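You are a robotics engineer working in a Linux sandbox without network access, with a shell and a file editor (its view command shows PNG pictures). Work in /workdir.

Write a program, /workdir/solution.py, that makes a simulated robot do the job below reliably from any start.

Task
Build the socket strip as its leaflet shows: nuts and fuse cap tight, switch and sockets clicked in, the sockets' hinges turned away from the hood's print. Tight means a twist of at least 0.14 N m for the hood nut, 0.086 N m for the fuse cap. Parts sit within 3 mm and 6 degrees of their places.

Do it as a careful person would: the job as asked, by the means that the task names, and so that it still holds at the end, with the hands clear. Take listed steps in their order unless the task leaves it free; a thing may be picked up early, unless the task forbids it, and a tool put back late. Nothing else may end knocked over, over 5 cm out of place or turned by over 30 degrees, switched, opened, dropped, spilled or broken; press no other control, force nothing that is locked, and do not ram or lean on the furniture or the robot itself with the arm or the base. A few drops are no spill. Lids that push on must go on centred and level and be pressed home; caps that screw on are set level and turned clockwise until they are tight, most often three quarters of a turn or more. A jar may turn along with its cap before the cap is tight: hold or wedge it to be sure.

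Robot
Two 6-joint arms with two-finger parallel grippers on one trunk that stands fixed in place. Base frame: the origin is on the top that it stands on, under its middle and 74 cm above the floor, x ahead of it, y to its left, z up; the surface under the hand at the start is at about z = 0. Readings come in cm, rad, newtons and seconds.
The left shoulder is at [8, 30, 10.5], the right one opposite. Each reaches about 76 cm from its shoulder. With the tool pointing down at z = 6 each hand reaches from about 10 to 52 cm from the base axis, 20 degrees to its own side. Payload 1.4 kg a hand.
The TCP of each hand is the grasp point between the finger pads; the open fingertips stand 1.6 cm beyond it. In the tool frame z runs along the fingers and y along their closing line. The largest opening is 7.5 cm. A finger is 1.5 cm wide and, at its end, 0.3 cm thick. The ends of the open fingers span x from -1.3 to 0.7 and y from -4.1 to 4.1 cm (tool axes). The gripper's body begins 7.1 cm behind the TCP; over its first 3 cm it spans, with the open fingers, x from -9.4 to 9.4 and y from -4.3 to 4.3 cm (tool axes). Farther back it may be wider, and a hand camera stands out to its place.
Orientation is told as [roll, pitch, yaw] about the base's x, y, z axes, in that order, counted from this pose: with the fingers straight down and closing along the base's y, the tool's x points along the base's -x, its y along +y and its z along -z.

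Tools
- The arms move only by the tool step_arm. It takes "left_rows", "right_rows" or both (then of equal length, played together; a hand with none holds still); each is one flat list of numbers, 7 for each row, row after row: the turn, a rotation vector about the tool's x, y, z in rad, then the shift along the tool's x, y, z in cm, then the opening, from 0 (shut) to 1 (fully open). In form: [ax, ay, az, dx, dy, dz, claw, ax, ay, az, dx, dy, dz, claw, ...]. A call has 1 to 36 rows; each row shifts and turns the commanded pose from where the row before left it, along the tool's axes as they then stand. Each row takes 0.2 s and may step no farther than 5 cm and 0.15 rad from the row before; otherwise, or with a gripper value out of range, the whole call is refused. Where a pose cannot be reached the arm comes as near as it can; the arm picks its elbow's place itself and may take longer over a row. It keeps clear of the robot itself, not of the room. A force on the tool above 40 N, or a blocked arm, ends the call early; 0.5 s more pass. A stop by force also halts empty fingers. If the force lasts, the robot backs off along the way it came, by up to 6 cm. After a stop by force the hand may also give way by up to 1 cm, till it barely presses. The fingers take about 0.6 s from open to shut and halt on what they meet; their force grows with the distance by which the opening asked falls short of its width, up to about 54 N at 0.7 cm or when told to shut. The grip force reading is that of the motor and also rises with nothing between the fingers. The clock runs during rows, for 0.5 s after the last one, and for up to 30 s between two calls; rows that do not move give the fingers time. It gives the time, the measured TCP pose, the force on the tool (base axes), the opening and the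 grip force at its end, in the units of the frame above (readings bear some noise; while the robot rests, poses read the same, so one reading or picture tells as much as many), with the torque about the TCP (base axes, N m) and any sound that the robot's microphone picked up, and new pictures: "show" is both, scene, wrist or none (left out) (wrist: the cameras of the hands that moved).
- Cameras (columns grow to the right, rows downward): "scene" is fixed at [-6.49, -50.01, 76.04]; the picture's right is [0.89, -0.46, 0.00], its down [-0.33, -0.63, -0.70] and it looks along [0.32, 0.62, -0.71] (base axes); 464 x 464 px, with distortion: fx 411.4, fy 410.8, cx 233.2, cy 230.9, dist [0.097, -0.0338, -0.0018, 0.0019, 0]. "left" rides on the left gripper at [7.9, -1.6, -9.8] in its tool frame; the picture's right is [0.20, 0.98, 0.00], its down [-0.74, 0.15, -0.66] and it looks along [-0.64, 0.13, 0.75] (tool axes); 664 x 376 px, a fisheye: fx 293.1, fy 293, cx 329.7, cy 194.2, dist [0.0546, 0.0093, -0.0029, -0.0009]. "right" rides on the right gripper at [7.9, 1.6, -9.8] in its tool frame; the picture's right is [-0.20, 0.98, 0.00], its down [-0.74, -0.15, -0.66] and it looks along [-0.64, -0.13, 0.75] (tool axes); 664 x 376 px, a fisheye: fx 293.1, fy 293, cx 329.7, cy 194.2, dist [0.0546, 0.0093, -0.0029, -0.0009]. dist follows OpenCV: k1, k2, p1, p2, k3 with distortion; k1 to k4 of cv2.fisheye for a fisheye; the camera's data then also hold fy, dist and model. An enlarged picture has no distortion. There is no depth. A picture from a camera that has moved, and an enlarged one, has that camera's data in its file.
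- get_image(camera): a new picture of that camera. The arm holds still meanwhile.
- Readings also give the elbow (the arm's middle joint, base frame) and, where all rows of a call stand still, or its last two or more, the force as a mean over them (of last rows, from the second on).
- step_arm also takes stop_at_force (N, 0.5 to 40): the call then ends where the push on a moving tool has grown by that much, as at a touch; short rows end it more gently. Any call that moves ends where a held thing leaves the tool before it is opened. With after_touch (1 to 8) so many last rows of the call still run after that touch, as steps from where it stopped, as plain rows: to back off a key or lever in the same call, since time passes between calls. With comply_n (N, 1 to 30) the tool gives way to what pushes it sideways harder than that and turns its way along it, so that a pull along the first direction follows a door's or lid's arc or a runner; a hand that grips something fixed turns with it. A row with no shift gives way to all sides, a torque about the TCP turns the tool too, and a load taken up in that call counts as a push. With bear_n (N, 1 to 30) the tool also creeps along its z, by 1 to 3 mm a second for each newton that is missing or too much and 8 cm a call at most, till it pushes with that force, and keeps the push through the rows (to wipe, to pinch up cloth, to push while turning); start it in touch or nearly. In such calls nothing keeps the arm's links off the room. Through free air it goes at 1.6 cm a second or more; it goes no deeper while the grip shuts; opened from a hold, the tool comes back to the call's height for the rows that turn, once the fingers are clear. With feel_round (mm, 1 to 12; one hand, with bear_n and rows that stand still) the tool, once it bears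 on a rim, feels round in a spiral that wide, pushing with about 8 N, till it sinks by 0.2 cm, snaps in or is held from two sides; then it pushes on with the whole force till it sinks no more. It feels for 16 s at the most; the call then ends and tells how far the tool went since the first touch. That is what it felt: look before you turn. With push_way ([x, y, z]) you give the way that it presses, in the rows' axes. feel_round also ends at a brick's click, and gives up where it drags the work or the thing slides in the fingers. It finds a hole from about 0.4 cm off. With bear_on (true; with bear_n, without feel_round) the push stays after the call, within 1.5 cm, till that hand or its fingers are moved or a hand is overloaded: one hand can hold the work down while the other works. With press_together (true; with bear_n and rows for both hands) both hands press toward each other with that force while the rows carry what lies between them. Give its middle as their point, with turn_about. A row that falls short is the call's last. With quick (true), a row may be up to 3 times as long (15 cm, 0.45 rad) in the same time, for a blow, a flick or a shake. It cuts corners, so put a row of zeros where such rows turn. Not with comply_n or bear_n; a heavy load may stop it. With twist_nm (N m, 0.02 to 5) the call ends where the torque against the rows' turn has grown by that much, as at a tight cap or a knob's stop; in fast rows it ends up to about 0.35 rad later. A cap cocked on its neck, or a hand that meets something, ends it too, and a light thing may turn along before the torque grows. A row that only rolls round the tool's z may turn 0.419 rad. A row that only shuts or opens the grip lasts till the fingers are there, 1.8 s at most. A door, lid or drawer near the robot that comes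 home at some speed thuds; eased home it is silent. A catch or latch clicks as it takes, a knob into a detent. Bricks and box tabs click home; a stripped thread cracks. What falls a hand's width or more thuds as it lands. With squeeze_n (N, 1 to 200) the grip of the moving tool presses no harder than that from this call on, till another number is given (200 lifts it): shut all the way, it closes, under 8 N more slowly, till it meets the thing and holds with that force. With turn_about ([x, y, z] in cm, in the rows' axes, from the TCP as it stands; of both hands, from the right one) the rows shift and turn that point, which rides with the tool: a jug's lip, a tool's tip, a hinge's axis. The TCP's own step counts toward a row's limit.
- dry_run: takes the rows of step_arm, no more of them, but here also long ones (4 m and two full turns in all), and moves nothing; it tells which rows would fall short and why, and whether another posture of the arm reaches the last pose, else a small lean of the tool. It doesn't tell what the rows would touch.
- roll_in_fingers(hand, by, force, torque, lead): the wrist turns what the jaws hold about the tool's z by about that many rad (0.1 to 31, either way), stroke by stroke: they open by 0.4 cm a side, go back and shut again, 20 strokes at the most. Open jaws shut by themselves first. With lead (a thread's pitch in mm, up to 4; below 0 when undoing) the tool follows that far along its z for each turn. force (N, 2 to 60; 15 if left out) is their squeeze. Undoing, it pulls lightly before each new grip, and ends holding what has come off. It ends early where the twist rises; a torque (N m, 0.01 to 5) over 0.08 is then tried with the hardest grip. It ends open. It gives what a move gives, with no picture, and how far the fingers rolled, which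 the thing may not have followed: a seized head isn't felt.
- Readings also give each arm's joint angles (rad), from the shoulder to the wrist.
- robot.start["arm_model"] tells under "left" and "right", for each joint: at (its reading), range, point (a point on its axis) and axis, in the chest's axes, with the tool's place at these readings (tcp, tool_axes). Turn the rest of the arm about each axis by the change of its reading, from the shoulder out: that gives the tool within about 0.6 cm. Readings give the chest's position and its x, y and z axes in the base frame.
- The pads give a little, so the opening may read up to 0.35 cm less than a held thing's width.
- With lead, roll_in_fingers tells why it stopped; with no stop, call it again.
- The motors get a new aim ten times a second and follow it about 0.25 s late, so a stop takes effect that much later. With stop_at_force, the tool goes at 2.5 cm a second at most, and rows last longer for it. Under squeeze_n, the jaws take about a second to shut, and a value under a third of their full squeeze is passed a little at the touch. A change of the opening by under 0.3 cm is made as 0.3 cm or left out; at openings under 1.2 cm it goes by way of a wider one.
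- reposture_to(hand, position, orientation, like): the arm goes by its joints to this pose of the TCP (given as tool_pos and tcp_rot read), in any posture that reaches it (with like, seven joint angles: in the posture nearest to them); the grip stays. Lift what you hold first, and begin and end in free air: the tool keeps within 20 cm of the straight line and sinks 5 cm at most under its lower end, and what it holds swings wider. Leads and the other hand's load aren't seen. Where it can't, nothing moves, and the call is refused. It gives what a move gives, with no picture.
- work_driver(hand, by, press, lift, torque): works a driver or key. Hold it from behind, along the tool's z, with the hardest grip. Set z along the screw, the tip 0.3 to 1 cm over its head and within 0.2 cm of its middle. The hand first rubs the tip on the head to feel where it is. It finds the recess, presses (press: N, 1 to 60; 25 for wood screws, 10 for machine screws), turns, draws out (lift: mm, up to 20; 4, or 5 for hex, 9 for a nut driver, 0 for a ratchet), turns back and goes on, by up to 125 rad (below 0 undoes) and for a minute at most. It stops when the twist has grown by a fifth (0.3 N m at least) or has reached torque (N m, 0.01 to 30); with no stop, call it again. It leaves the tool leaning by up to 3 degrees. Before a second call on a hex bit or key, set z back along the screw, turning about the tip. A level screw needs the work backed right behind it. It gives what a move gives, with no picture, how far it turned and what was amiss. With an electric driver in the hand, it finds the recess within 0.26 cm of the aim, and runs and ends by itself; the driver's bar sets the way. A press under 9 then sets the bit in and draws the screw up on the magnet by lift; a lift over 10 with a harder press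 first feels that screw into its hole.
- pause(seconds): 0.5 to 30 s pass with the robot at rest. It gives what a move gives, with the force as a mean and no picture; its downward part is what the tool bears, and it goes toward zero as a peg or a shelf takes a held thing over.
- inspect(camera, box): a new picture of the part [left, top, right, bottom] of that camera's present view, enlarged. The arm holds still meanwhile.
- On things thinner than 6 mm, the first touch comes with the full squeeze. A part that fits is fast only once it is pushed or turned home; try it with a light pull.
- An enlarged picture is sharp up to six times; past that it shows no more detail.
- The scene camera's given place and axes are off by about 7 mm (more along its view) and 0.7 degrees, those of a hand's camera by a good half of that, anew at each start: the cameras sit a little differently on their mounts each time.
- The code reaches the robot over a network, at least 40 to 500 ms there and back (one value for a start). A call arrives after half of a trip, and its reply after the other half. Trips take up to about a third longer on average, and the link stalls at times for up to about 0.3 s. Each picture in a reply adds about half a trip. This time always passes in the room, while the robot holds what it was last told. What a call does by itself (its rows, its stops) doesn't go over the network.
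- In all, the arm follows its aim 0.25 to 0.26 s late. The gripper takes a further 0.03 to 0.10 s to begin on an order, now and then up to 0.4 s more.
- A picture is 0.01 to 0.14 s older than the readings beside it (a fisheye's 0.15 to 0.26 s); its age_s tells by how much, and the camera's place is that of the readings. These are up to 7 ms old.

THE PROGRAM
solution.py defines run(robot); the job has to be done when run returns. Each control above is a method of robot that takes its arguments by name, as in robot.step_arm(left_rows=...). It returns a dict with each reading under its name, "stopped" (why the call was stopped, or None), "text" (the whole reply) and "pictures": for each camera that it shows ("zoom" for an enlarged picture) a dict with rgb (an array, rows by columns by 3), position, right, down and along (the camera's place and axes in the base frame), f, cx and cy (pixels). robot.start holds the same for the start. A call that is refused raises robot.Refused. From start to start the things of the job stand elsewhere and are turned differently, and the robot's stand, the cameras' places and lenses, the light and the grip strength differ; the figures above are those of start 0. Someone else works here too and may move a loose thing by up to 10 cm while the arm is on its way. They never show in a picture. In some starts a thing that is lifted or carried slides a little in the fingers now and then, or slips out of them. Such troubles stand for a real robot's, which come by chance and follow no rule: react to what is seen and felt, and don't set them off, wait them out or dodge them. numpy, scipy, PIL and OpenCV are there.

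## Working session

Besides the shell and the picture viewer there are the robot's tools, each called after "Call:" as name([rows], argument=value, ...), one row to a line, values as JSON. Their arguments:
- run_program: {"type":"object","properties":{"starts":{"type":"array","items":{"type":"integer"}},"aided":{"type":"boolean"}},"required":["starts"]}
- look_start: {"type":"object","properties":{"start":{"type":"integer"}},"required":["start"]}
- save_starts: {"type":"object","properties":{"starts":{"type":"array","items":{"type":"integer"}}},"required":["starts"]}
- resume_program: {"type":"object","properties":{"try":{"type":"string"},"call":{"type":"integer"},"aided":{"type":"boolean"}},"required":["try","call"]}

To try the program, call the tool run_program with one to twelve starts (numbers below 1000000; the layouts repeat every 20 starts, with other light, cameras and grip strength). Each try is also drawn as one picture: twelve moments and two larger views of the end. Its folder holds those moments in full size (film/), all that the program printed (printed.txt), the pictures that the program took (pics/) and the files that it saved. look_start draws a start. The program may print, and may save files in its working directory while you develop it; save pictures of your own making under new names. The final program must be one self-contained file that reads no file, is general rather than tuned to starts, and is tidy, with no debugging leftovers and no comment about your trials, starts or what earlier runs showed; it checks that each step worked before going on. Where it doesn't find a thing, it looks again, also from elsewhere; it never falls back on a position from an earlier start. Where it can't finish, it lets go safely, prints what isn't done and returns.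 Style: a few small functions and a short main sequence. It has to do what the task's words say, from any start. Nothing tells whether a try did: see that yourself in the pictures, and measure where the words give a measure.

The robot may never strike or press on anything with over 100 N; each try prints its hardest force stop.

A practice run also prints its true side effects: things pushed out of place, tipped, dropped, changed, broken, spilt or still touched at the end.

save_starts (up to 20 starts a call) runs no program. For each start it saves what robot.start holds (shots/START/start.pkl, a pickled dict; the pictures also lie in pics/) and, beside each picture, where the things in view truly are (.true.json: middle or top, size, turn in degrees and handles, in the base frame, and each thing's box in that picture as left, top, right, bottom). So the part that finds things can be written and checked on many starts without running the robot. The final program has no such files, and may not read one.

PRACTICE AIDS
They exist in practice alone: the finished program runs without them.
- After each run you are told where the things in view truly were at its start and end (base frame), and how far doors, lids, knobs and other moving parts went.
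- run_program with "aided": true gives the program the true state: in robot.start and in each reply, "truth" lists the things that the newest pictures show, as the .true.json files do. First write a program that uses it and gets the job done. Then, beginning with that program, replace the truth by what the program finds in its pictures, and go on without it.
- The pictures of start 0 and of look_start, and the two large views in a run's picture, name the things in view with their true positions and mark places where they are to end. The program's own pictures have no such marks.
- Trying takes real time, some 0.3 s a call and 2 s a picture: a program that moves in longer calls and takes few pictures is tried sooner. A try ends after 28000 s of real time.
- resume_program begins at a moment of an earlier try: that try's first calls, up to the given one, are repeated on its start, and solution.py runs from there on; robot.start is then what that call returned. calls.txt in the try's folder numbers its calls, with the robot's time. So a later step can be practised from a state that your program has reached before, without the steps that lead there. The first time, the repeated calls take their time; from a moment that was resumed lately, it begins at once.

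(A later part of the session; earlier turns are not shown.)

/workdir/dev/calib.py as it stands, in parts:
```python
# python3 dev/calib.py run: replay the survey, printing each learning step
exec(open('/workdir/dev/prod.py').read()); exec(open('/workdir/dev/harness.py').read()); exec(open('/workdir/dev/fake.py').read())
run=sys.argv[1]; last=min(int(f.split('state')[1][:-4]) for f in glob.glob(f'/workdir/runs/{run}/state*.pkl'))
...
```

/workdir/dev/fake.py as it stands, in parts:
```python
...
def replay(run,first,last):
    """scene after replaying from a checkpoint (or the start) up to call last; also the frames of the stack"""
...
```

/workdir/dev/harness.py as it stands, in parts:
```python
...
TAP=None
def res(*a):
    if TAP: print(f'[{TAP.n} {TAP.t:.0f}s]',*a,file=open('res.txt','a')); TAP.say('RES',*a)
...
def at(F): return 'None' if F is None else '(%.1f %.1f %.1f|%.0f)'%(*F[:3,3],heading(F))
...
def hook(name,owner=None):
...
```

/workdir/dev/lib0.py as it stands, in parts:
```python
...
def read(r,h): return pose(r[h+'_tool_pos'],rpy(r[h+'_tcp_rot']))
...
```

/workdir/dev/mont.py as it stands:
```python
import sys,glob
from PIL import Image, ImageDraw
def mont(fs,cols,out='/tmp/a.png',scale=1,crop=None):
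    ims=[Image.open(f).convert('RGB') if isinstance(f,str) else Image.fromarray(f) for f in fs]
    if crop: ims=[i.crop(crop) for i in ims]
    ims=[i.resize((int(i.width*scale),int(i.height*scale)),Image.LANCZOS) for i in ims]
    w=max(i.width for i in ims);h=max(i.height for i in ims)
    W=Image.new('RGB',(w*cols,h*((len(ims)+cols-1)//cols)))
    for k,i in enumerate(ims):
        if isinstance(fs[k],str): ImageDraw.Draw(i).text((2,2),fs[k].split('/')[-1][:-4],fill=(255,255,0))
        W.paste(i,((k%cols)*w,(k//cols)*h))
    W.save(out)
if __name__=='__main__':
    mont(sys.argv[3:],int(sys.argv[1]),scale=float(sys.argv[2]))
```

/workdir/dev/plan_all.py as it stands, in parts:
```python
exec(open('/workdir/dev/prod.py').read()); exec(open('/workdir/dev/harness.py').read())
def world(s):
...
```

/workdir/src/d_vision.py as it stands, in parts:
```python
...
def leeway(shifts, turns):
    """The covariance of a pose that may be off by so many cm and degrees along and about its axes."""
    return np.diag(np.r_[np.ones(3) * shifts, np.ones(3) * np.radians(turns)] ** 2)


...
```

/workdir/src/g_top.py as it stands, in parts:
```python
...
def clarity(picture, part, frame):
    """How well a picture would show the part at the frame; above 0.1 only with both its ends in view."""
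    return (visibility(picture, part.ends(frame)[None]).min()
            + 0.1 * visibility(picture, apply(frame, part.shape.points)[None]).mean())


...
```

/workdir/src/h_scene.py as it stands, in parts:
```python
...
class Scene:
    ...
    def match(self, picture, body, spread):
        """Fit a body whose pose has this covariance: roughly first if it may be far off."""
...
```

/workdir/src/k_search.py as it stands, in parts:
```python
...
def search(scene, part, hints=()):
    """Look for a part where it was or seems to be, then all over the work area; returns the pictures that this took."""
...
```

```bash
cd /workdir && cat src/e_arm.py dev/harness.py dev/fake.py dev/brief.py
```

```text
# ---------------------------------------------------------------- arms

JOINTS = [0, 1, 3, 4, 5, 6]
DOWN = spin(y=180)
WIDEST = 7.5
POLE = np.outer(range(0, 40, 3), (0, 0, 1))
DRAG = np.array([0.0045, 0.012, 0.0085, 0.006, 0.005, 0.005])  # rad by which friction keeps each joint behind
STIFFNESS = np.array([80, 80, 80, 10, 10, 10]) * 100  # N cm per rad


class Failure(Exception):
    """A step did not work."""


def pointing(position, yaw=0.0, tilt=0.0):
    """A tool pose with the fingers down, facing yaw, and tilted forward by tilt."""
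    return shift(*position) @ spin(z=yaw) @ spin(y=-tilt) @ DOWN


def trunk_gap(tool, width):
    """About how far the hand, taken as a few balls, stays from the trunk."""
    finger = [(-0.6, -0.3, -0.9, 1), (0.3, 2.2, -5.4, -0.2), (-6.2, 0.6, -4.6, 1.3)]
    balls = np.array([(-6.8, 0, -11.3, 3.8), (9.1, 0, -9.9, 2),
                      *((x, side * (width / 2 + y), z, radius) for x, y, z, radius in finger for side in (-1, 1))])
    return (TRUNK.distance(apply(tool, balls[:, :3])) - balls[:, 3]).min()


class Chain:
    """The kinematics of one arm: a swivel, three joints in an upright plane, and a wrist that leans and rolls."""

    def __init__(self, start, hand):
        model, chest = start["arm_model"][hand], np.array(start["chest position"])
        self.zero, self.points, self.axes = (np.array(model[key])[JOINTS] for key in ("at", "point", "axis"))
        self.points = self.points + chest
        self.axes /= norm(self.axes, axis=1, keepdims=True)
        self.low, self.high = np.array(model["range"])[JOINTS].T
        self.home = pose(model["tcp"] + chest, Rotation.from_matrix(np.transpose(model["tool_axes"])).as_matrix())
        self.foot = self.points[0] * [1, 1, 0]
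        lean, roll = apply(inv(self.home), self.points[4:])
        self.wrist = np.r_[roll[:2], lean[2]]
        self.links = norm(np.diff([*self.points[1:4], apply(self.home, self.wrist)], axis=0), axis=1)
        self.shoulder = complex(self.points[1, 2], norm((self.points[1] - self.foot)[:2]))
        self.signs = np.sign(self.axes[range(6), [2, 1, 1, 1, 0, 2]])
        self.datum = self.zero - self.signs * self.bends(self.home)

    def posture(self, angles):
        """The tool's pose, the joints' axes and a point on each."""
        turn, offset, axes, points = np.eye(3), np.zeros(3), np.zeros((6, 3)), np.zeros((6, 3))
        for i, angle in enumerate(angles - self.zero):
            axes[i], points[i] = turn @ self.axes[i], turn @ self.points[i] + offset
            turn = turn @ cv2.Rodrigues(self.axes[i] * angle)[0]
            offset = points[i] - turn @ self.points[i]
        return pose(offset, turn) @ self.home, axes, points

    def motion(self, angles):
        """The tool's pose and how each joint shifts and turns it."""
        frame, axes, points = self.posture(angles)
        return frame, np.vstack([np.cross(axes, frame[:3, 3] - points).T, axes.T])

    def spine(self, angles):
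        """Points along the middle of the arm, from its foot to its wrist."""
        frame, _, points = self.posture(angles)
        joints = [self.foot + [0, 0, 3], *points[1:4], apply(frame, self.wrist)]
        return np.vstack([np.linspace(a, b, 9) for a, b in zip(joints, joints[1:])])

    def tool(self, angles):
        return self.posture(angles)[0]

    def bends(self, frame):
        """The angles between the links that put the tool at the frame; not numbers if it is too far."""
        x, y, z = apply(frame, self.wrist) - self.foot
        swivel = np.arctan2(y, x)
        turn = pose(turn=(0, 0, -swivel)) @ frame @ DOWN
        pitch, lean, roll = np.arctan2(turn[0, 2], turn[2, 2]), -np.arcsin(turn[1, 2]), np.arctan2(*turn[1, :2])
        upper, fore, hand = self.links
        span = complex(z, np.hypot(x, y)) + hand * np.exp(1j * pitch) - self.shoulder
        cosine = (abs(span) ** 2 - upper ** 2 - fore ** 2) / (2 * upper * fore)
        elbow = np.arccos(cosine) if abs(cosine) < 0.98 else np.nan
        rise = np.angle(span) - np.angle(upper + fore * np.exp(1j * elbow))
        return np.array([swivel, rise, elbow, pitch - rise - elbow, lean, roll])

    def solve(self, frame):
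        return self.datum + self.signs * self.bends(frame)

    def polish(self, frame, angles):
        """Bring angles that nearly give the frame right onto it."""
        now, rates = self.motion(angles)
        miss = np.r_[frame[:3, 3] - now[:3, 3], cv2.Rodrigues(frame[:3, :3] @ now[:3, :3].T)[0].ravel()]
        return angles + np.linalg.solve(rates, miss)


class Arm:
    """One arm with its camera. Its error, six joint offsets and a shift, is found by looking."""

    def __init__(self, robot, hand):
        self.robot, self.hand, self.chain = robot, hand, Chain(robot.start, hand)
        self.lens = robot.start["pictures"][hand]
        self.error, self.opening, self.load, self.grip = np.zeros(9), WIDEST, None, None
        self.partner, self.snaps = None, 0
        self.astray = True  # whether the robot's aim for it may differ from the one that is noted here
        self.snags = []  # the postures in which it has been blocked
        self.note(robot.start)
        self.aim, self.command = self.read, self.tool
        axes = Rotation.from_matrix(np.transpose([self.lens[key] for key in ("right", "down", "along")]))
        self.mount = inv(self.tool) @ pose(self.lens["position"], axes.as_matrix())

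    def note(self, reply):
        self.reply = reply
        turn = Rotation.from_euler("xyz", self.reading("tcp_rot")).as_matrix()
        frame = pose(self.reading("tool_pos"), turn) @ DOWN
        self.read = self.chain.polish(frame, np.array(self.reading("joint angles"))[JOINTS])
        self.astray |= self.is_cramped(frame)

    def is_cramped(self, frame):
        """Whether the hand would be so near the trunk that the robot may bend its way."""
        return trunk_gap(frame, self.width) < 2

    def reading(self, name):
        return self.reply[f"{self.hand}_{name}"]

    def tool_at(self, angles):
        """Where the tool truly is at these readings."""
        return shift(*self.error[6:]) @ self.chain.tool(angles + self.error[:6])

    @property
    def tool(self):
        return self.tool_at(self.read)

    @property
    def width(self):
        return self.reading("gripper_width")

    @property
    def spine(self):
        return self.chain.spine(self.read)

    def solve(self, frame):
        """The readings at which the tool is truly at the frame."""
        frame = shift(*-self.error[6:]) @ frame
        angles = self.chain.solve(frame)
        if np.isnan(angles).any():
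            raise Failure(f"the {self.hand} arm is too short")
        return self.chain.polish(frame, angles) - self.error[:6]

    def room(self, frame):
        """By how many rad the joints stay within their limits with the tool at the frame."""
        angles = self.chain.solve(shift(*-self.error[6:]) @ frame) - self.error[:6]
        room = np.minimum(angles - self.chain.low, self.chain.high - angles).min()
        return -1.0 if np.isnan(room) else room

    def rows(self, route, pace=1.0):
        """Rows, rounded as the robot takes them, through a list of joint angles, and the pose that they command."""
        rows, begin, command = [], self.aim, self.command
        for goal in np.clip(route, self.chain.low + 0.003, self.chain.high - 0.003):
            for count in itertools.count(max(1, int(np.abs(goal - begin).max() / 0.2 / pace))):
                frames = [self.chain.tool(angles) for angles in np.linspace(begin, goal, count + 1)]
                steps = [twist(inv(a) @ b) for a, b in zip(frames, frames[1:])]
                if max(max(norm(step[:3]) / 4.8, norm(step[3:]) / 0.148) for step in steps) < pace:
                    break
            for frame in frames[1:]:
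                step = twist(inv(command) @ frame)
                way, turn = step[:3].round(2), step[3:].round(4)
                rows.append([*turn, *way, self.opening / WIDEST])
                command = command @ pose(way, turn)
            begin = goal
        return np.array(rows), command

    def allows(self, route):
        """Whether the robot can follow the route without meeting itself, by its readings and as it truly stands."""
        route = [*route, route[-1] + self.error[:6]]
        rows = next(rows for rows, _ in (self.rows(route, pace) for pace in (1, 2, 4)) if len(rows) <= 36)
        return "fall short" not in self.robot.dry_run(**{self.hand + "_rows": rows.ravel().tolist()})["text"]

    def reset_aim(self):
        """Tell the arm to stay where it is, so that its aim is known again."""
        self.aim, self.command, self.astray = self.read, self.chain.tool(self.read), False
        try:
            self.note(self.robot.reposture_to(hand=self.hand, position=self.reading("tool_pos"),
                                              orientation=self.reading("tcp_rot")))
        except self.robot.Refused:
            self.astray = True

    def play(self, route, pace=1.0, **options):
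        """Follow the route; returns whether it ran to its end."""
        rows, self.command = self.rows(route, pace)
        self.aim = np.clip(route[-1], self.chain.low + 0.003, self.chain.high - 0.003)
        for first in range(0, len(rows), 36):
            self.note(self.robot.step_arm(**{self.hand + "_rows": rows[first:first + 36].ravel().tolist()}, **options))
            self.snaps += "heard: snap" in self.reply["text"]
            if self.reply["stopped"] or "out of reach" in self.reply["text"]:
                if "blocked" in self.reply["text"] or "out of reach" in self.reply["text"]:
                    self.snags.append(self.read)
                self.partner.note(self.reply)
                self.partner.reset_aim()
                self.reset_aim()
                return False
        return True

    def picture(self, point, radius):
        """An enlarged picture of what lies within the radius round a point."""
        seen = apply(inv(self.tool @ self.mount), point)
        lens = self.lens
        matrix = np.array([[lens["f"], 0, lens["cx"]], [0, lens["fy"], lens["cy"]], [0, 0, 1]])
        middle = cv2.fisheye.projectPoints(seen[None, None], np.zeros(3), np.zeros(3), matrix, np.array(lens["dist"]))[0]
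        half = np.clip(lens["f"] * np.arctan(radius / norm(seen)), 56, 230) * np.array([1, 0.5])
        middle = np.clip(middle.ravel(), half, lens["rgb"].shape[1::-1] - half)
        reply = self.robot.inspect(camera=self.hand, box=np.r_[middle - half, middle + half].astype(int).tolist())
        return HandPicture(self, reply["pictures"]["zoom"])


class HandPicture(Picture):
    """A picture from a hand's camera, whose place follows the arm's calibration."""

    def __init__(self, arm, data):
        super().__init__(data, None)
        self.arm, self.read, self.width = arm, arm.read, round(arm.width, 1)
        self.update()
        hidden = np.zeros(self.rgb.shape[:2], np.uint8)
        loads = [apply(arm.grip, arm.load.shape.points)] if arm.load else []
        for points in [solid.points for solid in hand_shape(self.width).solids[:5]] + loads:
            cv2.fillConvexPoly(hidden, cv2.convexHull(self.pixels(apply(self.tool, points)).astype(np.int32)), 1)
        hand = apply(arm.partner.tool, [(0, 0, -3), (-5, 0, -9), (6, 0, -9)])
        for point in [*arm.spine, *arm.partner.spine, *hand, *POLE]:
            depth = apply(inv(self.frame), point)[2]
            if depth > 10:
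                cv2.circle(hidden, self.pixels(point).astype(int).tolist(), int(4.5 * self.f / depth), 1, -1)
        self.free = 1 - cv2.dilate(hidden, np.ones((15, 15)))

    def tones(self):
        """The picture's tones, balanced by the mat, which fills most of what lies below the camera."""
        pixels = np.mgrid[:self.size[0]:8, :self.size[1]:8].reshape(2, -1).T
        rays = self.rays(pixels)
        below = (self.free[pixels[:, 1], pixels[:, 0]] > 0) & (rays[:, 2] < -0.6 * norm(rays, axis=1))
        colours = self.rgb[pixels[below, 1], pixels[below, 0]]
        off = (tones(colours) - tones(MAT))[:, :2]
        for width in (0.15, 0.08, 0.04):
            near = norm(off, axis=1) < max(width, np.percentile(norm(off, axis=1), 10))
            off -= np.median(off[near], axis=0)
        return tones(cv2.blur(self.rgb, (3, 3)) * (MAT / np.median(colours[near], axis=0)))

    def update(self):
        self.tool = self.arm.tool_at(self.read)
        self.frame = self.tool @ self.arm.mount
        self.fingers = Body(finger_shape(self.width), self.tool, blind=True)
# dev helpers for runs: exec after prod.py
import re,pickle,time,traceback,sys
KIND={'strip base':'base','brown bus bar':'brown bar','green bus bar':'green bar','blue bus bar':'blue bar','terminal block':'block','strip gland':'gland','strip hood':'hood','cartridge fuse':'fuse','hood nut':'nut','snap-in socket':'socket','rocker switch':'switch','fuse cap':'cap'}
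def part_frame(t):
    n=KIND[t['name']]; F=shift(*t['centre'][:2])@spin(z=t['yaw'])
    if n=='gland': F=F@spin(z=90)@shift(x=1.31)
    if n=='fuse': F=F@shift(z=.4)
    return F
def aided(scene,things):
    for t in things:
        if t['name'] in KIND:
            for p in scene.parts:
                if p.name==KIND[t['name']] and p.frame is None:
                    p.frame=part_frame(t); scene.calibration.forget(p,.3,3)
                    if p.kind=='fuse': scene.holder.frame=flat(p.frame); scene.calibration.forget(scene.holder,.3,3)
                    break
    x,y=scene.strip.frame[:2,3]
    if scene.workplace is None: scene.set_workplace(shift(49.6,6.3) if x<28 else shift(54.8,11.5 if y<17 else 21.5 if y<25 else 31.5))
    scene.spots=[(x+a,y+b,0) for b,w in((28,1),(10,-1),(-8,1),(-26,-1)) for a in(-18,-2,14)[::w]]
def _pack(r):
    r=dict(r); r['pictures']={k:dict(v,rgb=cv2.imencode('.png',v['rgb'],[16,1])[1]) for k,v in (r.get('pictures') or {}).items()}; return r
def _unpack(r):
    for v in r['pictures'].values(): v['rgb']=cv2.imdecode(v['rgb'],1)
    return r
def heard(text): return [l for l in text.split('\n') if l.strip() and not re.match(r'(t|left_[\w ]+|right_[\w ]+|chest \w+|truth|(left|right) joints allow.*):',l)]
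LIMIT,FAILS=2400,8
class Abort(BaseException): pass
class Tap:
    """wraps the robot: counts and logs calls"""
    def __init__(s,robot,first=0,quiet=False):
        s.robot=robot; s.start=robot.start; s.Refused=robot.Refused; s.n=first; s.t=s.t0=robot.start.get('t',0); s.failures=0; s.truth=None; s.quiet=quiet
        s.f=open('trace.txt','w'); s.log=open('/dev/null' if quiet else 'log.pkl','wb'); pickle.dump(_pack(robot.start),s.log)
        global TAP; TAP=s
    def __getattr__(s,name):
        f=getattr(s.robot,name)
        def call(**k):
            if s.t-s.t0>LIMIT or s.failures>FAILS: raise Abort
            try: r=f(**k)
            except s.Refused as e:
                s.n+=1; pickle.dump((s.n,name,k,str(e)),s.log); s.say('REFUSED',name,e); res('REFUSED',name,str(e)[:200]); raise
            s.truth=r.get('truth') or s.truth; s.n+=1; s.t=r.get('t',s.t)
            if not s.quiet: pickle.dump((s.n,name,k,_pack(r)),s.log); s.log.flush()
            if name not in('inspect','get_image'):
                h='left' if 'left_rows' in k or k.get('hand')=='left' else 'right'
                o={a:(len(b)//7 if 'rows' in a else b) for a,b in k.items() if a not in('position','orientation')}
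                s.say(name,o,'t',r.get('t'),r.get(h+'_tool_pos'),'F',r.get(h+'_ft_force'),'w',r.get(h+'_gripper_width'),' | '.join(heard(r['text']))[:400])
                if name=='step_arm' and (r['stopped'] and 'twist' not in r['stopped'] or 'sound' in r['text'] or 'out of reach' in r['text']): res('   !',' | '.join(heard(r['text']))[:200])
            return r
        return call
    def say(s,*a): print(f'[{s.n}]',*a,file=s.f,flush=True)
TAP=None
def res(*a):
    if TAP: print(f'[{TAP.n} {TAP.t:.0f}s]',*a,file=open('res.txt','a')); TAP.say('RES',*a)
def vec(F):
    e=twist(F); return '(%+.0f %+.0f %+.0f|%+.1f %+.1f %+.1f)'%(*e[:3]*100,*np.degrees(e[3:]))
def at(F): return 'None' if F is None else '(%.1f %.1f %.1f|%.0f)'%(*F[:3,3],heading(F))
def state(scene):
    P=scene.parts; C=scene.calibration
    return dict(start=scene.first,arms=[{k:(P.index(v) if k=='load' and v else v) for k,v in a.__dict__.items() if k not in('robot','chain','lens','partner')} for a in scene.arms],
        frames=[p.frame for p in P],seats=[p.seat for p in P],seated=[P.index(p) for p in scene.seated],spread=C.spread.copy(),last=[C.last[a] for a in scene.arms],
        station=scene.workplace,spots=scene.spots,extra={k:v for k,v in scene.__dict__.items() if isinstance(v,(int,float,np.ndarray))})
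def checkpoint(scene,name=''):
    if not TAP.quiet: pickle.dump(state(scene),open(f'state{TAP.n}.pkl','wb'))
    res('==== CHECKPOINT',name)
def restore(robot,st):
    now=robot.start; robot.start=st['start']; scene=Scene(robot); P=scene.parts
    for a,d,l in zip(scene.arms,st['arms'],st['last']):
        a.__dict__.update(d); a.load=P[d['load']] if d['load'] is not None else None; scene.calibration.last[a]=l
    for p,s in zip(P,st['seats']): p.seat=s
    for i in st['seated']:
        if P[i].kind=='fuse': P[i].shape=fuse_shape((70,70,70),(128,128,128))
        scene.seat(P[i])
    for p,f in zip(P,st['frames']): p.frame=f
    scene.calibration.spread=st['spread']; scene.set_workplace(st['station']); scene.spots=st['spots']; scene.__dict__.update(st['extra'])
    return scene
def resume(robot,run,n,quiet=False): return restore(Tap(robot,n,quiet),pickle.load(open(f'/workdir/runs/{run}/state{n}.pkl','rb')))
def hook(name,owner=None):
    def deco(g):
        f=getattr(owner,name) if owner else globals()[name]
        def w(*a,**k): return g(f,*a,**k)
        if owner: setattr(owner,name,w)
        else:
            globals()[name]=w
            for k,v in FITTERS.items():
                if v is f: FITTERS[k]=w
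    return deco
@hook('__init__',Scene)
def _(f,self,robot): f(self,robot); self.first=dict(robot.start)
DRAW=True
@hook('match',Scene)
def _(f,self,picture,body,spread):
    fit=f(self,picture,body,spread)
    if TAP and DRAW:
        name=([p.name for p in self.parts if p.shape is body.shape] or ['x'])[0]; d=twist(inv(body.frame)@fit.frame)
        TAP.say(f'  fit {name} q={fit.quality:.2f} n={fit.count} d={d[:3].round(2)} {np.degrees(d[3:]).round(1)}')
        A=picture.arm; pickle.dump(dict(n=picture.n,hand=A.hand,eye=picture.frame,tool=picture.tool,width=picture.width,name=name,prior=body.frame,spread=spread,frame=fit.frame,q=fit.quality,
            load=A.load and self.parts.index(A.load),grip=A.grip,frames=[p.frame for p in self.parts],seats=[p.seat for p in self.parts],seated=[self.parts.index(p) for p in self.seated],truth=TAP.truth,why=sys._getframe(3).f_code.co_name+'/'+sys._getframe(2).f_code.co_name),open('fits.pkl','ab'))
        b=body._replace(frame=fit.frame); picture.im=draw(picture,b,self.around(picture,b),getattr(picture,'im',None),k=1)
        cv2.imwrite(f'fit{picture.n:04d}.jpg',picture.im[...,::-1],[1,90])
    return fit
@hook('picture',Arm)
def _(f,self,*a):
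    p=f(self,*a); p.n=TAP.n if TAP else 0; return p
def mute(f,*a,**k):
    global DRAW; old,DRAW=DRAW,False
    try: return f(*a,**k)
    finally: DRAW=old
@hook('spot',Scene)
def _(f,self,pictures,part,*a,**k):
    fit=f(self,pictures,part,*a,**k) if k.get('closely') and part.symmetry==0 else mute(f,self,pictures,part,*a,**k)
    if TAP: TAP.say(f'  spot {part.name} q={fit.quality:.2f} n={fit.count}',at(fit.frame))
    return fit
@hook('place',Scene)
def _(f,self,part,*a): mute(f,self,part,*a); res('place',part.name,at(part.frame))
@hook('find_fingers')
def _(f,p):
    m=p.arm.mount; ok=f(p); res('fingers',p.arm.hand,ok,vec(inv(m)@p.arm.mount)); return ok
@hook('sight')
def _(f,scene,arm,*a):
    b0=scene.strip.frame; g=f(scene,arm,*a)
    res('  sight',vec(inv(g)@arm.tool@arm.grip),'base',(scene.strip.frame-b0)[:2,3].round(1),'w',arm.width); return g
@hook('sight_in_touch')
def _(f,scene,arm):
    g=f(scene,arm); res('  touch',vec(inv(g)@arm.tool@arm.grip)); return g
@hook('seating')
def _(f,scene,arm,part,heights):
    b0=scene.strip.frame; g,o=f(scene,arm,part,heights); res('  seating',vec(o),'base',(scene.strip.frame-b0)[:2,3].round(1)); return g,o
@hook('pick')
def _(f,scene,part,grip):
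    res('pick',part.name,at(part.frame),grip.arm.hand,'cost %.1f'%grip.cost,'yaw',grip.hold.yaw,'tilt',grip.tilt,'lean',grip.lean,'to',at(grip.goal)); f(scene,part,grip)
    res('   grip off',vec(holding(part,grip)@grip.arm.grip),'w',grip.arm.width)
@hook('reach_for')
def _(f,scene,part,grip,least):
    b=part.frame; ok=f(scene,part,grip,least)
    if not ok: res('   ELSEWHERE',part.name,at(b),'->',at(part.frame))
    return ok
@hook('find_workplace')
def _(f,scene,pics): f(scene,pics); res('workplace',at(scene.workplace))
@hook('peck')
def _(f,arm,*a):
    p=f(arm,*a); res('    peck %+.0f %+.0f %+.0f F%.0f'%(*p*100,arm.reading('ft_force')[2])); return p
@hook('stroke')
def _(f,arm,point,width,yaws):
    s=f(arm,point,width,yaws); res('    stroke %.0f..%.0f'%(yaws[0],yaws[-1]),'STOP at %.0f'%s if s<999 else ''); return s
@hook('press')
def _(f,arm,force):
    f(arm,force); res('  press',force,'snaps',arm.snaps+arm.partner.snaps)
@hook('hood_is_down')
def _(f,*a):
    ok=f(*a); res('  hood down',ok); return ok
@hook('scan')
def _(f,picture,body,others,axis,reach):
    w=f(picture,body,others,axis,reach)
    if axis==2: res('  rim h%+.0f roll %+.1f'%(30-100*w[2,3],np.degrees(body.frame[2,1])))
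    return w
@hook('search')
def _(f,scene,part,*a): res('SEARCH',part.name); return f(scene,part,*a)
@hook('bar_rest')
def _(f,scene,*a):
    b0=scene.strip.frame; g,o,e=f(scene,*a); res('  bar',e,vec(o),'base',(scene.strip.frame-b0)[:2,3].round(1)); return g,o,e
@hook('mount')
def _(f,scene,part): checkpoint(scene,part.name); return f(scene,part)
@hook('__init__',Failure)
def _(f,self,*a):
    f(self,*a)
    if 'too short' not in a[0] and 'rise' not in a[0]:
        res('FAILURE',*a)
        if TAP: TAP.failures+=1
_run=run
def run(robot):
    t0=time.process_time()
    try: _run(Tap(robot))
    except Abort: print('ABORTED')
    res('END cpu %.0f'%(time.process_time()-t0))
def go_on(scene,reset=False):
    try:
        if reset: [A.reset_aim() for A in scene.arms]
        for part in scene.kit:
            if part not in scene.seated: mount(scene,part)
        print('built')
    except Failure as e: print('Stopped',e)
    except Abort: return print('ABORTED')
    withdraw(scene); res('END')
# replays a recorded run: Fake(run,first) answers each call after `first` with the recorded reply
class Done(Exception): pass
def read_log(run):
    f=open(f'/workdir/runs/{run}/log.pkl','rb')
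    while True:
        try: yield pickle.load(f)
        except EOFError: return
class Fake:
    class Refused(Exception): pass
    def __init__(s,run,first=0,last=10**9):
        s.log=read_log(run); s.start=_unpack(next(s.log)); s.first=first; s.last=last
    def __getattr__(s,name):
        def call(**k):
            for n,nm,kk,r in s.log:
                if n>s.last: break
                if n>s.first:
                    assert nm==name,(n,nm,name)
                    if isinstance(r,str): raise s.Refused(r)
                    return _unpack(r)
            raise Done
        return call
def replay(run,first,last):
    """scene after replaying from a checkpoint (or the start) up to call last; also the frames of the stack"""
    d='/tmp/rp/'+run; os.makedirs(d,exist_ok=True); os.chdir(d); open('res.txt','w'); open('fits.pkl','w')
    try:
        if first: scene=resume(Fake(run,first,last),run,first,True); go_on(scene)
        else: scene=Scene(Tap(Fake(run,0,last),0,True)); survey(scene); go_on(scene)
    except Done as e:
        tb=e.__traceback__; stack={}
        while tb: stack[tb.tb_frame.f_code.co_name]=tb.tb_frame.f_locals; tb=tb.tb_next
        return scene,stack
    return scene,{}
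# python3 dev/brief.py run [from] [to]: res.txt with pecks and strokes folded
import sys,re
run=sys.argv[1]; a=int(sys.argv[2]) if sys.argv[2:] else 0; b=int(sys.argv[3]) if sys.argv[3:] else 1e9; out=[]
for l in open(f'/workdir/runs/{run}/res.txt'):
    m=re.match(r'\[(\d+) (\d+)s\] +(.*)',l); n,t,s=int(m[1]),m[2],m[3].strip()
    if not a<=n<=b or 'torque grew' in s: continue
    s=re.sub(r'base \[.*?\]',lambda m:m[0] if max(abs(float(x)) for x in m[0][6:-1].split())>.25 else '',s)
    if s.startswith('peck'): w=s.split(); s=f'{w[1]}{w[2]}:{int(w[3])}'; tag='peck'
    elif s.startswith('stroke'): s='S'+s.split('at ')[1] if 'STOP' in s else '.'; tag='stroke'
    else: tag=None
    if tag and out and out[-1][0]==tag: out[-1][1]+=' '+s
    elif s.startswith('===='): out.append([None,f'== {n} {t}s {s[16:]}'])
    else: out.append([tag,f'{n} '+(tag+' ' if tag else '')+s[:130]])
print('\n'.join(o[1] for o in out))
```

```bash
cd /workdir && python3 dev/brief.py 048_start329 | sed -n '/== .* hood/,$p' | head -70; echo ------; python3 dev/brief.py 048_start332 | sed -n '/== .* hood/,$p' | head -60; echo -----; python3 dev/brief.py 048_start330 | sed -n '/== .* green/,$p' | head -50
```

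```text
== 192 359s hood
196 pick hood (46.5 26.3 0.0|-96) left cost 0.8 yaw 0 tilt 0 lean 0 to (33.3 31.3 2.2|-95)
203 grip off (-11 +0 +9|+0.3 +0.0 +0.2) w 5.98
205 sight (+49 -825 +620|-1.0 +0.1 -0.2)  w 5.98
208 peck +7-8:107 +13-8:52 +15-7:51 +11-1:23 +16+1:19
217 rim h+18 roll -0.3
217 hood down True
218 rim h+55 roll -0.2
218 hood down False
221 pick hood (33.1 31.2 0.3|-95) left cost 0.7 yaw 0 tilt 0 lean 0 to (33.2 31.2 2.2|-95)
227 grip off (+3 -2 +0|-0.2 -0.8 -0.0) w 5.98
227 FAILURE the hood rides on the base's rim
227 SEARCH base
319 FAILURE the base is not to be seen
319 SEARCH base
418 FAILURE the base is not to be seen
418 SEARCH base
527 FAILURE the base is not to be seen
527 SEARCH base
594 place base (32.8 31.2 0.0|-95)
602 SEARCH hood
663 place hood (19.1 53.1 0.0|-0)
663 ELSEWHERE hood (16.9 51.2 0.0|0) -> (19.1 53.1 0.0|-0)
666 SEARCH hood
696 place hood (19.1 52.6 0.0|-1)
696 ELSEWHERE hood (19.1 53.1 0.0|-0) -> (19.1 52.6 0.0|-1)
699 SEARCH hood
758 place hood (19.0 53.3 0.0|-0)
758 ELSEWHERE hood (19.1 52.6 0.0|-1) -> (19.0 53.3 0.0|-0)
761 SEARCH hood
797 place hood (18.9 51.8 0.0|-1)
797 ELSEWHERE hood (19.0 53.3 0.0|-0) -> (18.9 51.8 0.0|-1)
800 SEARCH hood
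803 place hood (19.0 51.7 0.0|-1)
803 ELSEWHERE hood (18.9 51.8 0.0|-1) -> (19.0 51.7 0.0|-1)
806 SEARCH hood
809 place hood (19.0 51.6 0.0|-1)
809 ELSEWHERE hood (19.0 51.7 0.0|-1) -> (19.0 51.6 0.0|-1)
812 SEARCH hood
815 place hood (19.0 51.7 0.0|-1)
815 ELSEWHERE hood (19.0 51.6 0.0|-1) -> (19.0 51.7 0.0|-1)
815 FAILURE the hood cannot be brought to hand
815 FAILURE the hood could not be fitted
816 END cpu 232
------
== 182 370s hood
185 pick hood (43.4 31.8 0.0|-89) left cost 0.6 yaw 180 tilt 0 lean 0 to (30.8 28.9 2.2|107)
192 grip off (-1 +1 +5|-0.1 +0.0 -0.0) w 5.96
194 sight (+10 +819 +610|+0.5 -1.3 +1.2)  w 5.96
197 peck -5+5:115 -15+5:103 -16+18:96 -17+7:93 -0+28:64 +7+29:45 -5+36:48 -14+22:28 -15+21:18
210 rim h+55 roll -0.0
210 hood down False
213 pick hood (30.6 28.7 0.3|106) left cost 0.6 yaw 180 tilt 0 lean 0 to (30.7 28.7 2.2|106)
220 grip off (+9 +1 +21|-0.2 +0.8 +0.3) w 5.96
220 FAILURE the hood rides on the base's rim
220 SEARCH base
337 FAILURE the base is not to be seen
337 SEARCH base
428 FAILURE the base is not to be seen
428 SEARCH base
524 FAILURE the base is not to be seen
524 SEARCH base
632 FAILURE the base is not to be seen
632 FAILURE the hood could not be fitted
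641 END cpu 208
-----
== 104 194s green bar
107 pick green bar (26.3 40.2 0.0|0) left cost 0.7 yaw 0 tilt 0 lean 0 to (31.8 7.4 0.9|-90)
112 grip off (+3 -1 -16|+0.9 +0.5 -0.0) w 0.49
114 sight (-17 +1 +127|-0.6 -0.0 +0.7)  w 0.49
124 bar (1, 1) (-5 +18 +64|+1.8 -0.2 +1.8) 
132 bar (0, 0) (+23 +38 +3|-2.4 -0.0 +3.4) 
140 bar (1, 0) (-6 +46 +30|+2.8 +1.9 +3.6) 
148 bar (0, 0) (+25 +39 +3|-2.0 +0.1 +3.5) 
156 bar (0, 0) (+11 +49 +0|+2.4 +0.1 +3.5) 
164 bar (0, 0) (+20 +40 +3|-2.2 -0.1 +3.4) 
172 bar (0, 0) (+19 +38 +2|-3.1 -0.0 +3.5) 
180 bar (1, 0) (-7 +45 +35|+2.1 +1.9 +3.7) 
181 FAILURE the green bar does not drop into its slots
183 SEARCH base
291 FAILURE the base is not to be seen
291 SEARCH base
387 FAILURE the base is not to be seen
387 SEARCH base
493 FAILURE the base is not to be seen
493 SEARCH base
602 FAILURE the base is not to be seen
602 FAILURE the green bar could not be fitted
603 END cpu 241
```

```bash
cd /workdir && cat dev/prod.py | head -30; cat src/c_shapes.py | sed -n 1,70p; grep -n "spot base" runs/048_start330/trace.txt | sed -n 1,40p | cut -c1-80 | tr '\n' ';'
```

```text
# loads the production modules into the caller's globals:  exec(open('/workdir/dev/prod.py').read())
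import glob,pickle,json,sys,os,time
sys.path.insert(0,'/workdir/dev')
_src=globals().get('SRC','/workdir/src')
for _f in sorted(glob.glob(_src+'/[a-z]_*.py')): exec(compile(open(_f).read(),_f,'exec'))
from mont import mont
np.set_printoptions(precision=3,suppress=True,linewidth=200)
def draw(pic,body,others=(),im=None,k=1.5,gain=1.):
    if im is None: im=cv2.convertScaleAbs(cv2.resize(pic.rgb,None,fx=k,fy=k,interpolation=cv2.INTER_CUBIC),alpha=gain)
    e=outline(pic,body,others,spacing=4,limit=3000)
    if len(e.points)<2: return im
    o,s=edge_offsets(pic,body.frame,e,3); ok=(s*np.exp(-.5*(o/1.6)**2)).max(1)
    for p,g in zip((pic.pixels(apply(body.frame,e.points))+.5)*k-.5,ok):
        cv2.circle(im,tuple(np.round(p*16).astype(int)),12,(0,255,255) if g>.3 else (255,0,255),-1,cv2.LINE_AA,4)
    return im
def truth(s):
    out=[]
    for c in ('scene','left','right'):
        for t in json.load(open(f'/workdir/shots/{s%20}/pics/000_{c}.true.json'))['things']:
            if not any(o['name']==t['name'] and o['centre']==t['centre'] for o in out): out.append(t)
    return out
class Recorder:
    """wraps the robot and logs every call"""
    def __init__(s,robot): s.robot=robot; s.start=robot.start; s.Refused=robot.Refused; s.log=[]
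    def __getattr__(s,name):
        f=getattr(s.robot,name)
        def call(**k):
            r=f(**k); s.log.append((name,k,dict(r))); return r
        return call
    def save(s,**extra): pickle.dump(dict(start=dict(s.start),log=s.log,**extra),open('log.pkl','wb'))
# ---------------------------------------------------------------- the shapes of the kit (cm)
# The strip's x runs from the gland's end to the sockets' end; the hood's print is on its -y side.

MAT, GREY, FLOOR = (122, 134, 124), (110, 114, 117), (90, 94, 97)
BLACK, WHITE, STEEL, DARK = (46, 46, 46), (208, 206, 197), (290, 290, 285), (52, 51, 48)
BROWN, GREEN, BLUE, NAVY = (112, 68, 42), (54, 126, 54), (50, 74, 155), (46, 58, 147)
BRASS, ORANGE, RED, YELLOW = (190, 145, 50), (225, 110, 52), (198, 46, 38), (218, 175, 38)
WOOD, GLASS, NICKEL, SHADE = (155, 118, 76), (260, 245, 215), (190, 186, 180), (10, 10, 10)

STUDS, TUBE, SWITCH_X, SOCKET_XS = (-13.0, 14.0), -9.4, -6.2, (-1.4, 4.2, 9.8)
LANES = {"brown": (-2, BROWN), "green": (0, GREEN), "blue": (2, BLUE)}


def base_shape():
    solids = [box((-16.1, 16.05), both(3.25), (0.05, 0.3), FLOOR), box((15.85, 16.15), both(3.35), (0, 0.9), GREY),
              disc(0.7, (0.3, 5.03), BLACK, (TUBE, 0)), disc(0.36, (5.02, 5.032), SHADE, (TUBE, 0), 20)]
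    for side in (-1, 1):
        solids += [box(xs, np.multiply(side, ys), zs, GREY) for xs, ys, zs in [
            (both(16.15), (3.05, 3.35), (0, 0.9)), ((-16.15, -15.85), (1.4, 3.35), (0, 0.9)),
            ((-15.38, -14.62), (1.35, 1.55), (0.3, 2.1)), ((-15.38, -15.19), (1, 1.55), (0.3, 2.1)),
            ((-14.81, -14.62), (1, 1.55), (0.3, 2.1)), ((-7.32, -5.08), (1.95, 2.12), (0.3, 0.8))]]
        solids.append(box((SWITCH_X + 0.95 * side, SWITCH_X + 1.12 * side), both(2.12), (0.3, 0.8), GREY))
    for x in STUDS:
        solids += [disc(0.6, (0.3, 3.78), GREY, (x, 0), 20),
                   lathe([(0.25, 3.78), (0.25, 5.65), (0.12, 5.8)], STEEL, (x, 0), 14)]
    for y, colour in LANES.values():
        solids.append(box((-1, 9.4), (y - 0.3, y + 0.3), (0.29, 0.303), colour))
        for end, wall, mouth in ((-3.81, -3.64, -2.4), (12.21, 12.04, 10.8)):
            solids.append(box((end, wall), (y - 0.52, y + 0.52), (0.3, 0.88), GREY))
            solids += [box((end, mouth), (y + 0.35 * side, y + 0.52 * side), (0.3, 0.88), GREY) for side in (-1, 1)]
    return Shape(solids)


def hood_shape():
    plate = (3.6, 3.8)
    holes = [disc(0.315, plate, NICKEL, (x, 0), 16) for x in STUDS]
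    holes += [disc(1.84, plate, NICKEL, (x, 0), 40) for x in SOCKET_XS]
    holes += [disc(0.75, plate, NICKEL, (TUBE, 0), 24), box((-15.8, -15.5), both(0.99), (0, 2.2), NICKEL),
              box((SWITCH_X - 1.04, SWITCH_X + 1.04), both(1.435), plate, NICKEL)]
    return Shape([box(both(15.5), both(2.7), (0.1, 3.602), (60, 62, 58)),
                  box(both(15.8), both(3), (0, 3.8), WHITE), *map(hole, holes)])


def bar_shape(colour):
    clips = [box((x - 0.38, x + 0.38), both(0.18), (1.1, 1.38), BRASS) for x in (-5.6, 0, 5.6)]
    return Shape([box(both(7.8), both(0.295), (0, 1.1), colour), box(both(7.4), both(0.05), (1.1, 1.25), BRASS), *clips])


def block_shape():
    screws = [lathe([(0.257, 1.47), (0.18, 1.49)], WHITE, (x, y), 12) for x in both(0.4) for y in (-1.21, 0, 1.21)]
    return Shape([box(both(0.893), both(1.895), (0, 1.47), ORANGE), *screws])


def gland_shape():
    turned = [disc(0.89, (0.13, 0.85), BLACK), moved(spin(z=30), disc(1.385, (0.85, 1.75), BLACK, sides=6)),
              lathe([(1.134, 1.75), (1.02, 2.37), (0.63, 2.75)], BLACK)]
    return Shape([box(both(0.13), both(1.29), (0, 2.4), BLACK),
                  *(moved(shift(z=1.2) @ spin(y=-90), solid) for solid in turned)])


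def nut_shape():
    head = lathe([(0.98, 0.23), (1.085, 0.34), (1.085, 1.14), (1.025, 1.2)], BLACK)
    return Shape([head, disc(0.5, (0, 0.23), BLACK, sides=12), disc(0.275, (1.19, 1.202), SHADE, sides=16)])


def cap_shape():
    return Shape([disc(0.97, (0, 1.6), YELLOW)])


def fuse_shape(side=NICKEL, top=DARK):
10:[9]   spot base q=0.70 n=867 (31.6 11.1 0.4|-89);14:[13]   spot base q=0.81 n=1199 (31.0 11.1 -0.4|-92);286:[187]   spot base q=0.19 n=1048 (35.4 28.9 -0.1|-106);290:[191]   spot base q=0.13 n=1139 (34.3 22.6 -0.3|-104);293:[194]   spot base q=0.18 n=697 (35.9 30.9 0.4|-104);296:[197]   spot base q=0.05 n=907 (29.4 21.0 0.2|-30);299:[200]   spot base q=0.09 n=1142 (38.1 34.9 -0.0|-108);302:[203]   spot base q=0.00 n=0 None;305:[206]   spot base q=0.24 n=1154 (32.8 15.2 -0.1|-105);308:[209]   spot base q=0.13 n=1272 (35.6 28.6 -0.2|-102);311:[212]   spot base q=0.14 n=1073 (35.9 29.5 0.7|-106);315:[216]   spot base q=0.74 n=652 (31.2 11.9 -0.0|-106);319:[220]   spot base q=0.16 n=656 (36.8 27.5 -0.5|-107);325:[226]   spot base q=0.06 n=1134 (20.0 7.3 -0.2|-140);329:[230]   spot base q=0.13 n=1238 (34.5 11.6 0.0|-87);333:[234]   spot base q=0.05 n=1112 (29.3 16.4 0.3|-174);337:[238]   spot base q=0.02 n=870 (28.3 -5.3 -0.1|-139);340:[241]   spot base q=0.04 n=821 (9.1 -15.9 -0.1|-179);344:[245]   spot base q=0.08 n=921 (31.7 -12.8 -0.0|-75);347:[248]   spot base q=0.09 n=831 (-7.6 40.8 -0.1|-179);350:[251]   spot base q=0.17 n=1021 (33.9 23.3 0.1|-102);353:[254]   spot base q=0.07 n=1069 (33.2 34.1 -0.5|-87);356:[257]   spot base q=0.28 n=650 (29.4 13.0 -0.3|-122);360:[261]   spot base q=0.73 n=1003 (31.3 11.8 -0.0|-106);363:[264]   spot base q=0.11 n=585 (36.9 32.8 -0.3|-106);367:[268]   spot base q=0.12 n=1138 (34.7 26.4 0.2|-106);371:[272]   spot base q=0.08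 n=1197 (28.4 0.6 0.3|-106);374:[275]   spot base q=0.06 n=1206 (21.1 8.4 0.1|-173);377:[278]   spot base q=0.06 n=875 (21.8 0.5 0.2|167);380:[281]   spot base q=0.05 n=1116 (29.4 17.0 -0.0|-172);384:[285]   spot base q=0.00 n=0 None;387:[288]   spot base q=0.13 n=738 (16.1 3.6 0.2|161);390:[291]   spot base q=0.05 n=974 (1.4 -6.7 -0.2|-179);397:[296]   spot base q=0.10 n=1138 (34.7 22.5 -0.2|-106);401:[300]   spot base q=0.16 n=1020 (36.0 31.2 -0.5|-107);404:[303]   spot base q=0.16 n=837 (36.5 32.7 -0.2|-106);408:[307]   spot base q=0.06 n=858 (29.2 20.8 0.0|-32);411:[310]   spot base q=0.09 n=1120 (33.4 28.3 0.1|-92);414:[313]   spot base q=0.00 n=0 None;417:[316]   spot base q=0.19 n=1168 (32.9 14.3 0.3|-106);
```

```bash
cd /workdir && export OMP_NUM_THREADS=1 && cat > /tmp/t1.py <<'E'
exec(open('/workdir/dev/prod.py').read()); exec(open('/workdir/dev/harness.py').read()); exec(open('/workdir/dev/fake.py').read())
DRAW=False
run,first,last=sys.argv[1],int(sys.argv[2]),int(sys.argv[3])
@hook('spot',Scene)
def _(f,self,pictures,part,middle,reach,**k):
    fit=f(self,pictures,part,middle,reach,**k)
    if part is self.strip:
        p=pictures[0]
        g=self.match(p,part.body,leeway([0.7,0.7,0.3],[1.5,1.5,3]))
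        old=self.obstacles
        self.obstacles=lambda but:[o for o in old(but) if o.frame[2,3]<0.2]
        h=f(self,pictures,part,middle,reach,**k); del self.obstacles
        print(TAP.n,'spot %.2f'%fit.quality,at(fit.frame),'| no-on-strip %.2f'%h.quality,at(h.frame),'| direct %.2f n %d'%(g.quality,g.count),at(g.frame),'clar %.2f'%clarity(p,part,g.frame),'known',at(part.frame),flush=True)
    return fit
replay(run,first,last)
E
(python3 /tmp/t1.py 048_start329 192 260 > /tmp/o1.txt 2>&1 &  python3 /tmp/t1.py 048_start330 104 220 > /tmp/o2.txt 2>&1; wait); python3 /tmp/t1.py 048_start332 182 255 > /tmp/o3.txt 2>&1; cat /tmp/o1.txt /tmp/o2.txt /tmp/o3.txt | cut -c1-200
```

```text
hood: the hood rides on the base's rim
230 spot 0.00 None | no-on-strip 0.00 None | direct 0.70 n 794 (32.8 31.5 -0.2|-95) clar 0.01 known (33.2 31.3 0.0|-95)
233 spot 0.14 (33.6 44.3 -0.1|-91) | no-on-strip 0.14 (33.6 44.3 -0.1|-91) | direct 0.58 n 568 (33.1 31.1 -0.1|-95) clar 0.01 known (33.2 31.3 0.0|-95)
236 spot 0.62 (32.9 31.8 -0.2|-95) | no-on-strip 0.62 (32.9 31.8 -0.2|-95) | direct 0.55 n 742 (32.9 31.9 -0.0|-95) clar 0.01 known (33.2 31.3 0.0|-95)
239 spot 0.09 (34.3 27.2 0.3|-65) | no-on-strip 0.09 (34.3 27.2 0.3|-65) | direct 0.44 n 797 (33.4 31.6 0.6|-95) clar 0.01 known (33.2 31.3 0.0|-95)
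242 spot 0.03 (0.8 69.2 0.4|-38) | no-on-strip 0.03 (0.8 69.2 0.4|-38) | direct 0.11 n 79 (32.4 30.7 -0.1|-95) clar 0.00 known (33.2 31.3 0.0|-95)
246 spot 0.00 None | no-on-strip 0.00 None | direct 0.07 n 366 (32.7 31.7 -0.3|-96) clar 0.00 known (33.2 31.3 0.0|-95)
249 spot 0.00 None | no-on-strip 0.00 None | direct 0.53 n 172 (32.9 31.4 -0.3|-95) clar 0.00 known (33.2 31.3 0.0|-95)
252 spot 0.00 None | no-on-strip 0.00 None | direct 0.53 n 157 (32.8 31.5 -0.0|-95) clar 0.00 known (33.2 31.3 0.0|-95)
255 spot 0.30 (32.5 31.6 0.3|-97) | no-on-strip 0.30 (32.5 31.6 0.3|-97) | direct 0.71 n 287 (33.1 31.6 -0.0|-94) clar 0.03 known (33.2 31.3 0.0|-95)
258 spot 0.66 (33.0 31.5 -0.3|-95) | no-on-strip 0.66 (33.0 31.5 -0.3|-95) | direct 0.67 n 772 (32.9 31.5 -0.2|-95) clar 0.01 known (33.2 31.3 0.0|-95)
green bar: the green bar does not drop into its slots
187 spot 0.19 (35.4 28.9 -0.1|-106) | no-on-strip 0.65 (31.6 11.9 0.1|-106) | direct 0.65 n 1184 (31.6 11.9 0.1|-106) clar 0.46 known (31.7 11.9 0.0|-106)
191 spot 0.13 (34.3 22.6 -0.3|-104) | no-on-strip 0.65 (31.7 11.9 -0.1|-106) | direct 0.68 n 1101 (31.7 11.9 -0.1|-106) clar 0.29 known (31.7 11.9 0.0|-106)
194 spot 0.18 (35.9 30.9 0.4|-104) | no-on-strip 0.60 (31.8 12.1 -0.3|-105) | direct 0.60 n 1097 (31.8 12.1 -0.2|-105) clar 0.05 known (31.7 11.9 0.0|-106)
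197 spot 0.05 (29.4 21.0 0.2|-30) | no-on-strip 0.05 (29.4 21.0 0.2|-30) | direct 0.22 n 279 (31.4 13.0 -0.3|-106) clar 0.00 known (31.7 11.9 0.0|-106)
200 spot 0.09 (38.1 34.9 -0.0|-108) | no-on-strip 0.09 (38.1 34.9 -0.0|-108) | direct 0.57 n 696 (32.0 12.5 -0.3|-105) clar 0.01 known (31.7 11.9 0.0|-106)
203 spot 0.00 None | no-on-strip 0.00 None | direct 0.41 n 419 (32.1 12.6 -0.2|-106) clar 0.00 known (31.7 11.9 0.0|-106)
206 spot 0.24 (32.8 15.2 -0.1|-105) | no-on-strip 0.24 (32.8 15.2 -0.1|-105) | direct 0.61 n 1149 (31.9 11.9 -0.2|-106) clar 0.03 known (31.7 11.9 0.0|-106)
209 spot 0.13 (35.6 28.6 -0.2|-102) | no-on-strip 0.64 (31.6 12.0 -0.1|-106) | direct 0.66 n 1106 (31.6 12.0 -0.1|-106) clar 0.16 known (31.7 11.9 0.0|-106)
212 spot 0.14 (35.9 29.5 0.7|-106) | no-on-strip 0.69 (31.7 12.1 0.0|-106) | direct 0.69 n 1098 (31.7 12.1 0.0|-106) clar 0.06 known (31.7 11.9 0.0|-106)
216 spot 0.74 (31.2 11.9 -0.0|-106) | no-on-strip 0.74 (31.2 11.9 -0.0|-106) | direct 0.74 n 648 (31.3 11.9 -0.0|-106) clar 0.01 known (31.7 11.9 0.0|-106)
220 spot 0.16 (36.8 27.5 -0.5|-107) | no-on-strip 0.68 (31.8 11.5 0.0|-106) | direct 0.69 n 830 (31.8 11.5 0.0|-106) clar 0.08 known (31.7 11.9 0.0|-106)
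hood: the hood rides on the base's rim
223 spot 0.19 (32.6 20.8 0.1|106) | no-on-strip 0.19 (32.6 20.8 0.1|106) | direct 0.75 n 765 (30.2 29.1 -0.1|107) clar 0.02 known (30.7 28.8 0.0|106)
226 spot 0.13 (26.4 42.8 0.3|106) | no-on-strip 0.13 (26.4 42.8 0.3|106) | direct 0.70 n 633 (30.5 28.7 0.4|106) clar 0.01 known (30.7 28.8 0.0|106)
229 spot 0.11 (26.2 26.4 -0.4|139) | no-on-strip 0.11 (26.2 26.4 -0.4|139) | direct 0.68 n 391 (30.5 28.9 0.0|106) clar 0.01 known (30.7 28.8 0.0|106)
232 spot 0.00 None | no-on-strip 0.00 None | direct 0.00 n 0 (30.7 28.8 0.0|106) clar 0.00 known (30.7 28.8 0.0|106)
235 spot 0.00 None | no-on-strip 0.00 None | direct 0.00 n 0 (30.7 28.8 0.0|106) clar 0.00 known (30.7 28.8 0.0|106)
238 spot 0.11 (24.2 43.0 -0.0|134) | no-on-strip 0.11 (24.2 43.0 -0.0|134) | direct 0.69 n 1144 (30.4 28.8 -0.1|106) clar 0.01 known (30.7 28.8 0.0|106)
242 spot 0.00 None | no-on-strip 0.00 None | direct 0.49 n 878 (31.5 29.3 0.7|104) clar 0.00 known (30.7 28.8 0.0|106)
245 spot 0.17 (26.6 28.6 -0.5|86) | no-on-strip 0.17 (26.6 28.6 -0.5|86) | direct 0.68 n 583 (30.7 28.9 -0.1|106) clar 0.02 known (30.7 28.8 0.0|106)
248 spot 0.03 (17.9 21.3 0.7|127) | no-on-strip 0.03 (17.9 21.3 0.7|127) | direct 0.08 n 121 (29.9 30.5 -0.4|109) clar 0.00 known (30.7 28.8 0.0|106)
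251 spot 0.06 (23.1 20.5 0.1|161) | no-on-strip 0.06 (23.1 20.5 0.1|161) | direct 0.67 n 233 (30.7 28.9 0.2|106) clar 0.02 known (30.7 28.8 0.0|106)
254 spot 0.41 (30.9 29.2 0.6|104) | no-on-strip 0.41 (30.9 29.2 0.6|104) | direct 0.70 n 788 (30.7 29.1 0.3|106) clar 0.02 known (30.7 28.8 0.0|106)
```

```bash
cd /workdir && grep -h " bar (" runs/04[0478]_start*/res.txt | python3 -c "
import sys,re,collections
ys=[]
for l in sys.stdin:
    m=re.search(r'bar \((\d), (\d)\) \(([+-]\d+) ([+-]\d+) ([+-]\d+)\|(\S+) (\S+) (\S+)\)',l)
    ys.append((abs(int(m[4])),m[1]+m[2],m[8]))
print(len(ys)); print(sorted(ys)[-25:])"; grep -l "does not drop" runs/0[34]*/res.txt; python3 - <<'E'
import glob,re,collections
c=collections.Counter()
for f in glob.glob('/workdir/runs/04[0478]_start*/res.txt'):
    n=0
    for l in open(f):
        if '  bar (' in l: n+=1
        if '====' in l and n: c[n]+=1; n=0
print(sorted(c.items()))
E
```

```text
runs/036_start125/res.txt
runs/036_start129/res.txt
runs/036_start139/res.txt
runs/048_start330/res.txt
[(1, 131), (2, 6), (3, 1), (4, 1)]Traceback (most recent call last):
  File "<string>", line 6, in <module>
    ys.append((abs(int(m[4])),m[1]+m[2],m[8]))
                       ~^^^
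TypeError: 'NoneType' object is not subscriptable
```

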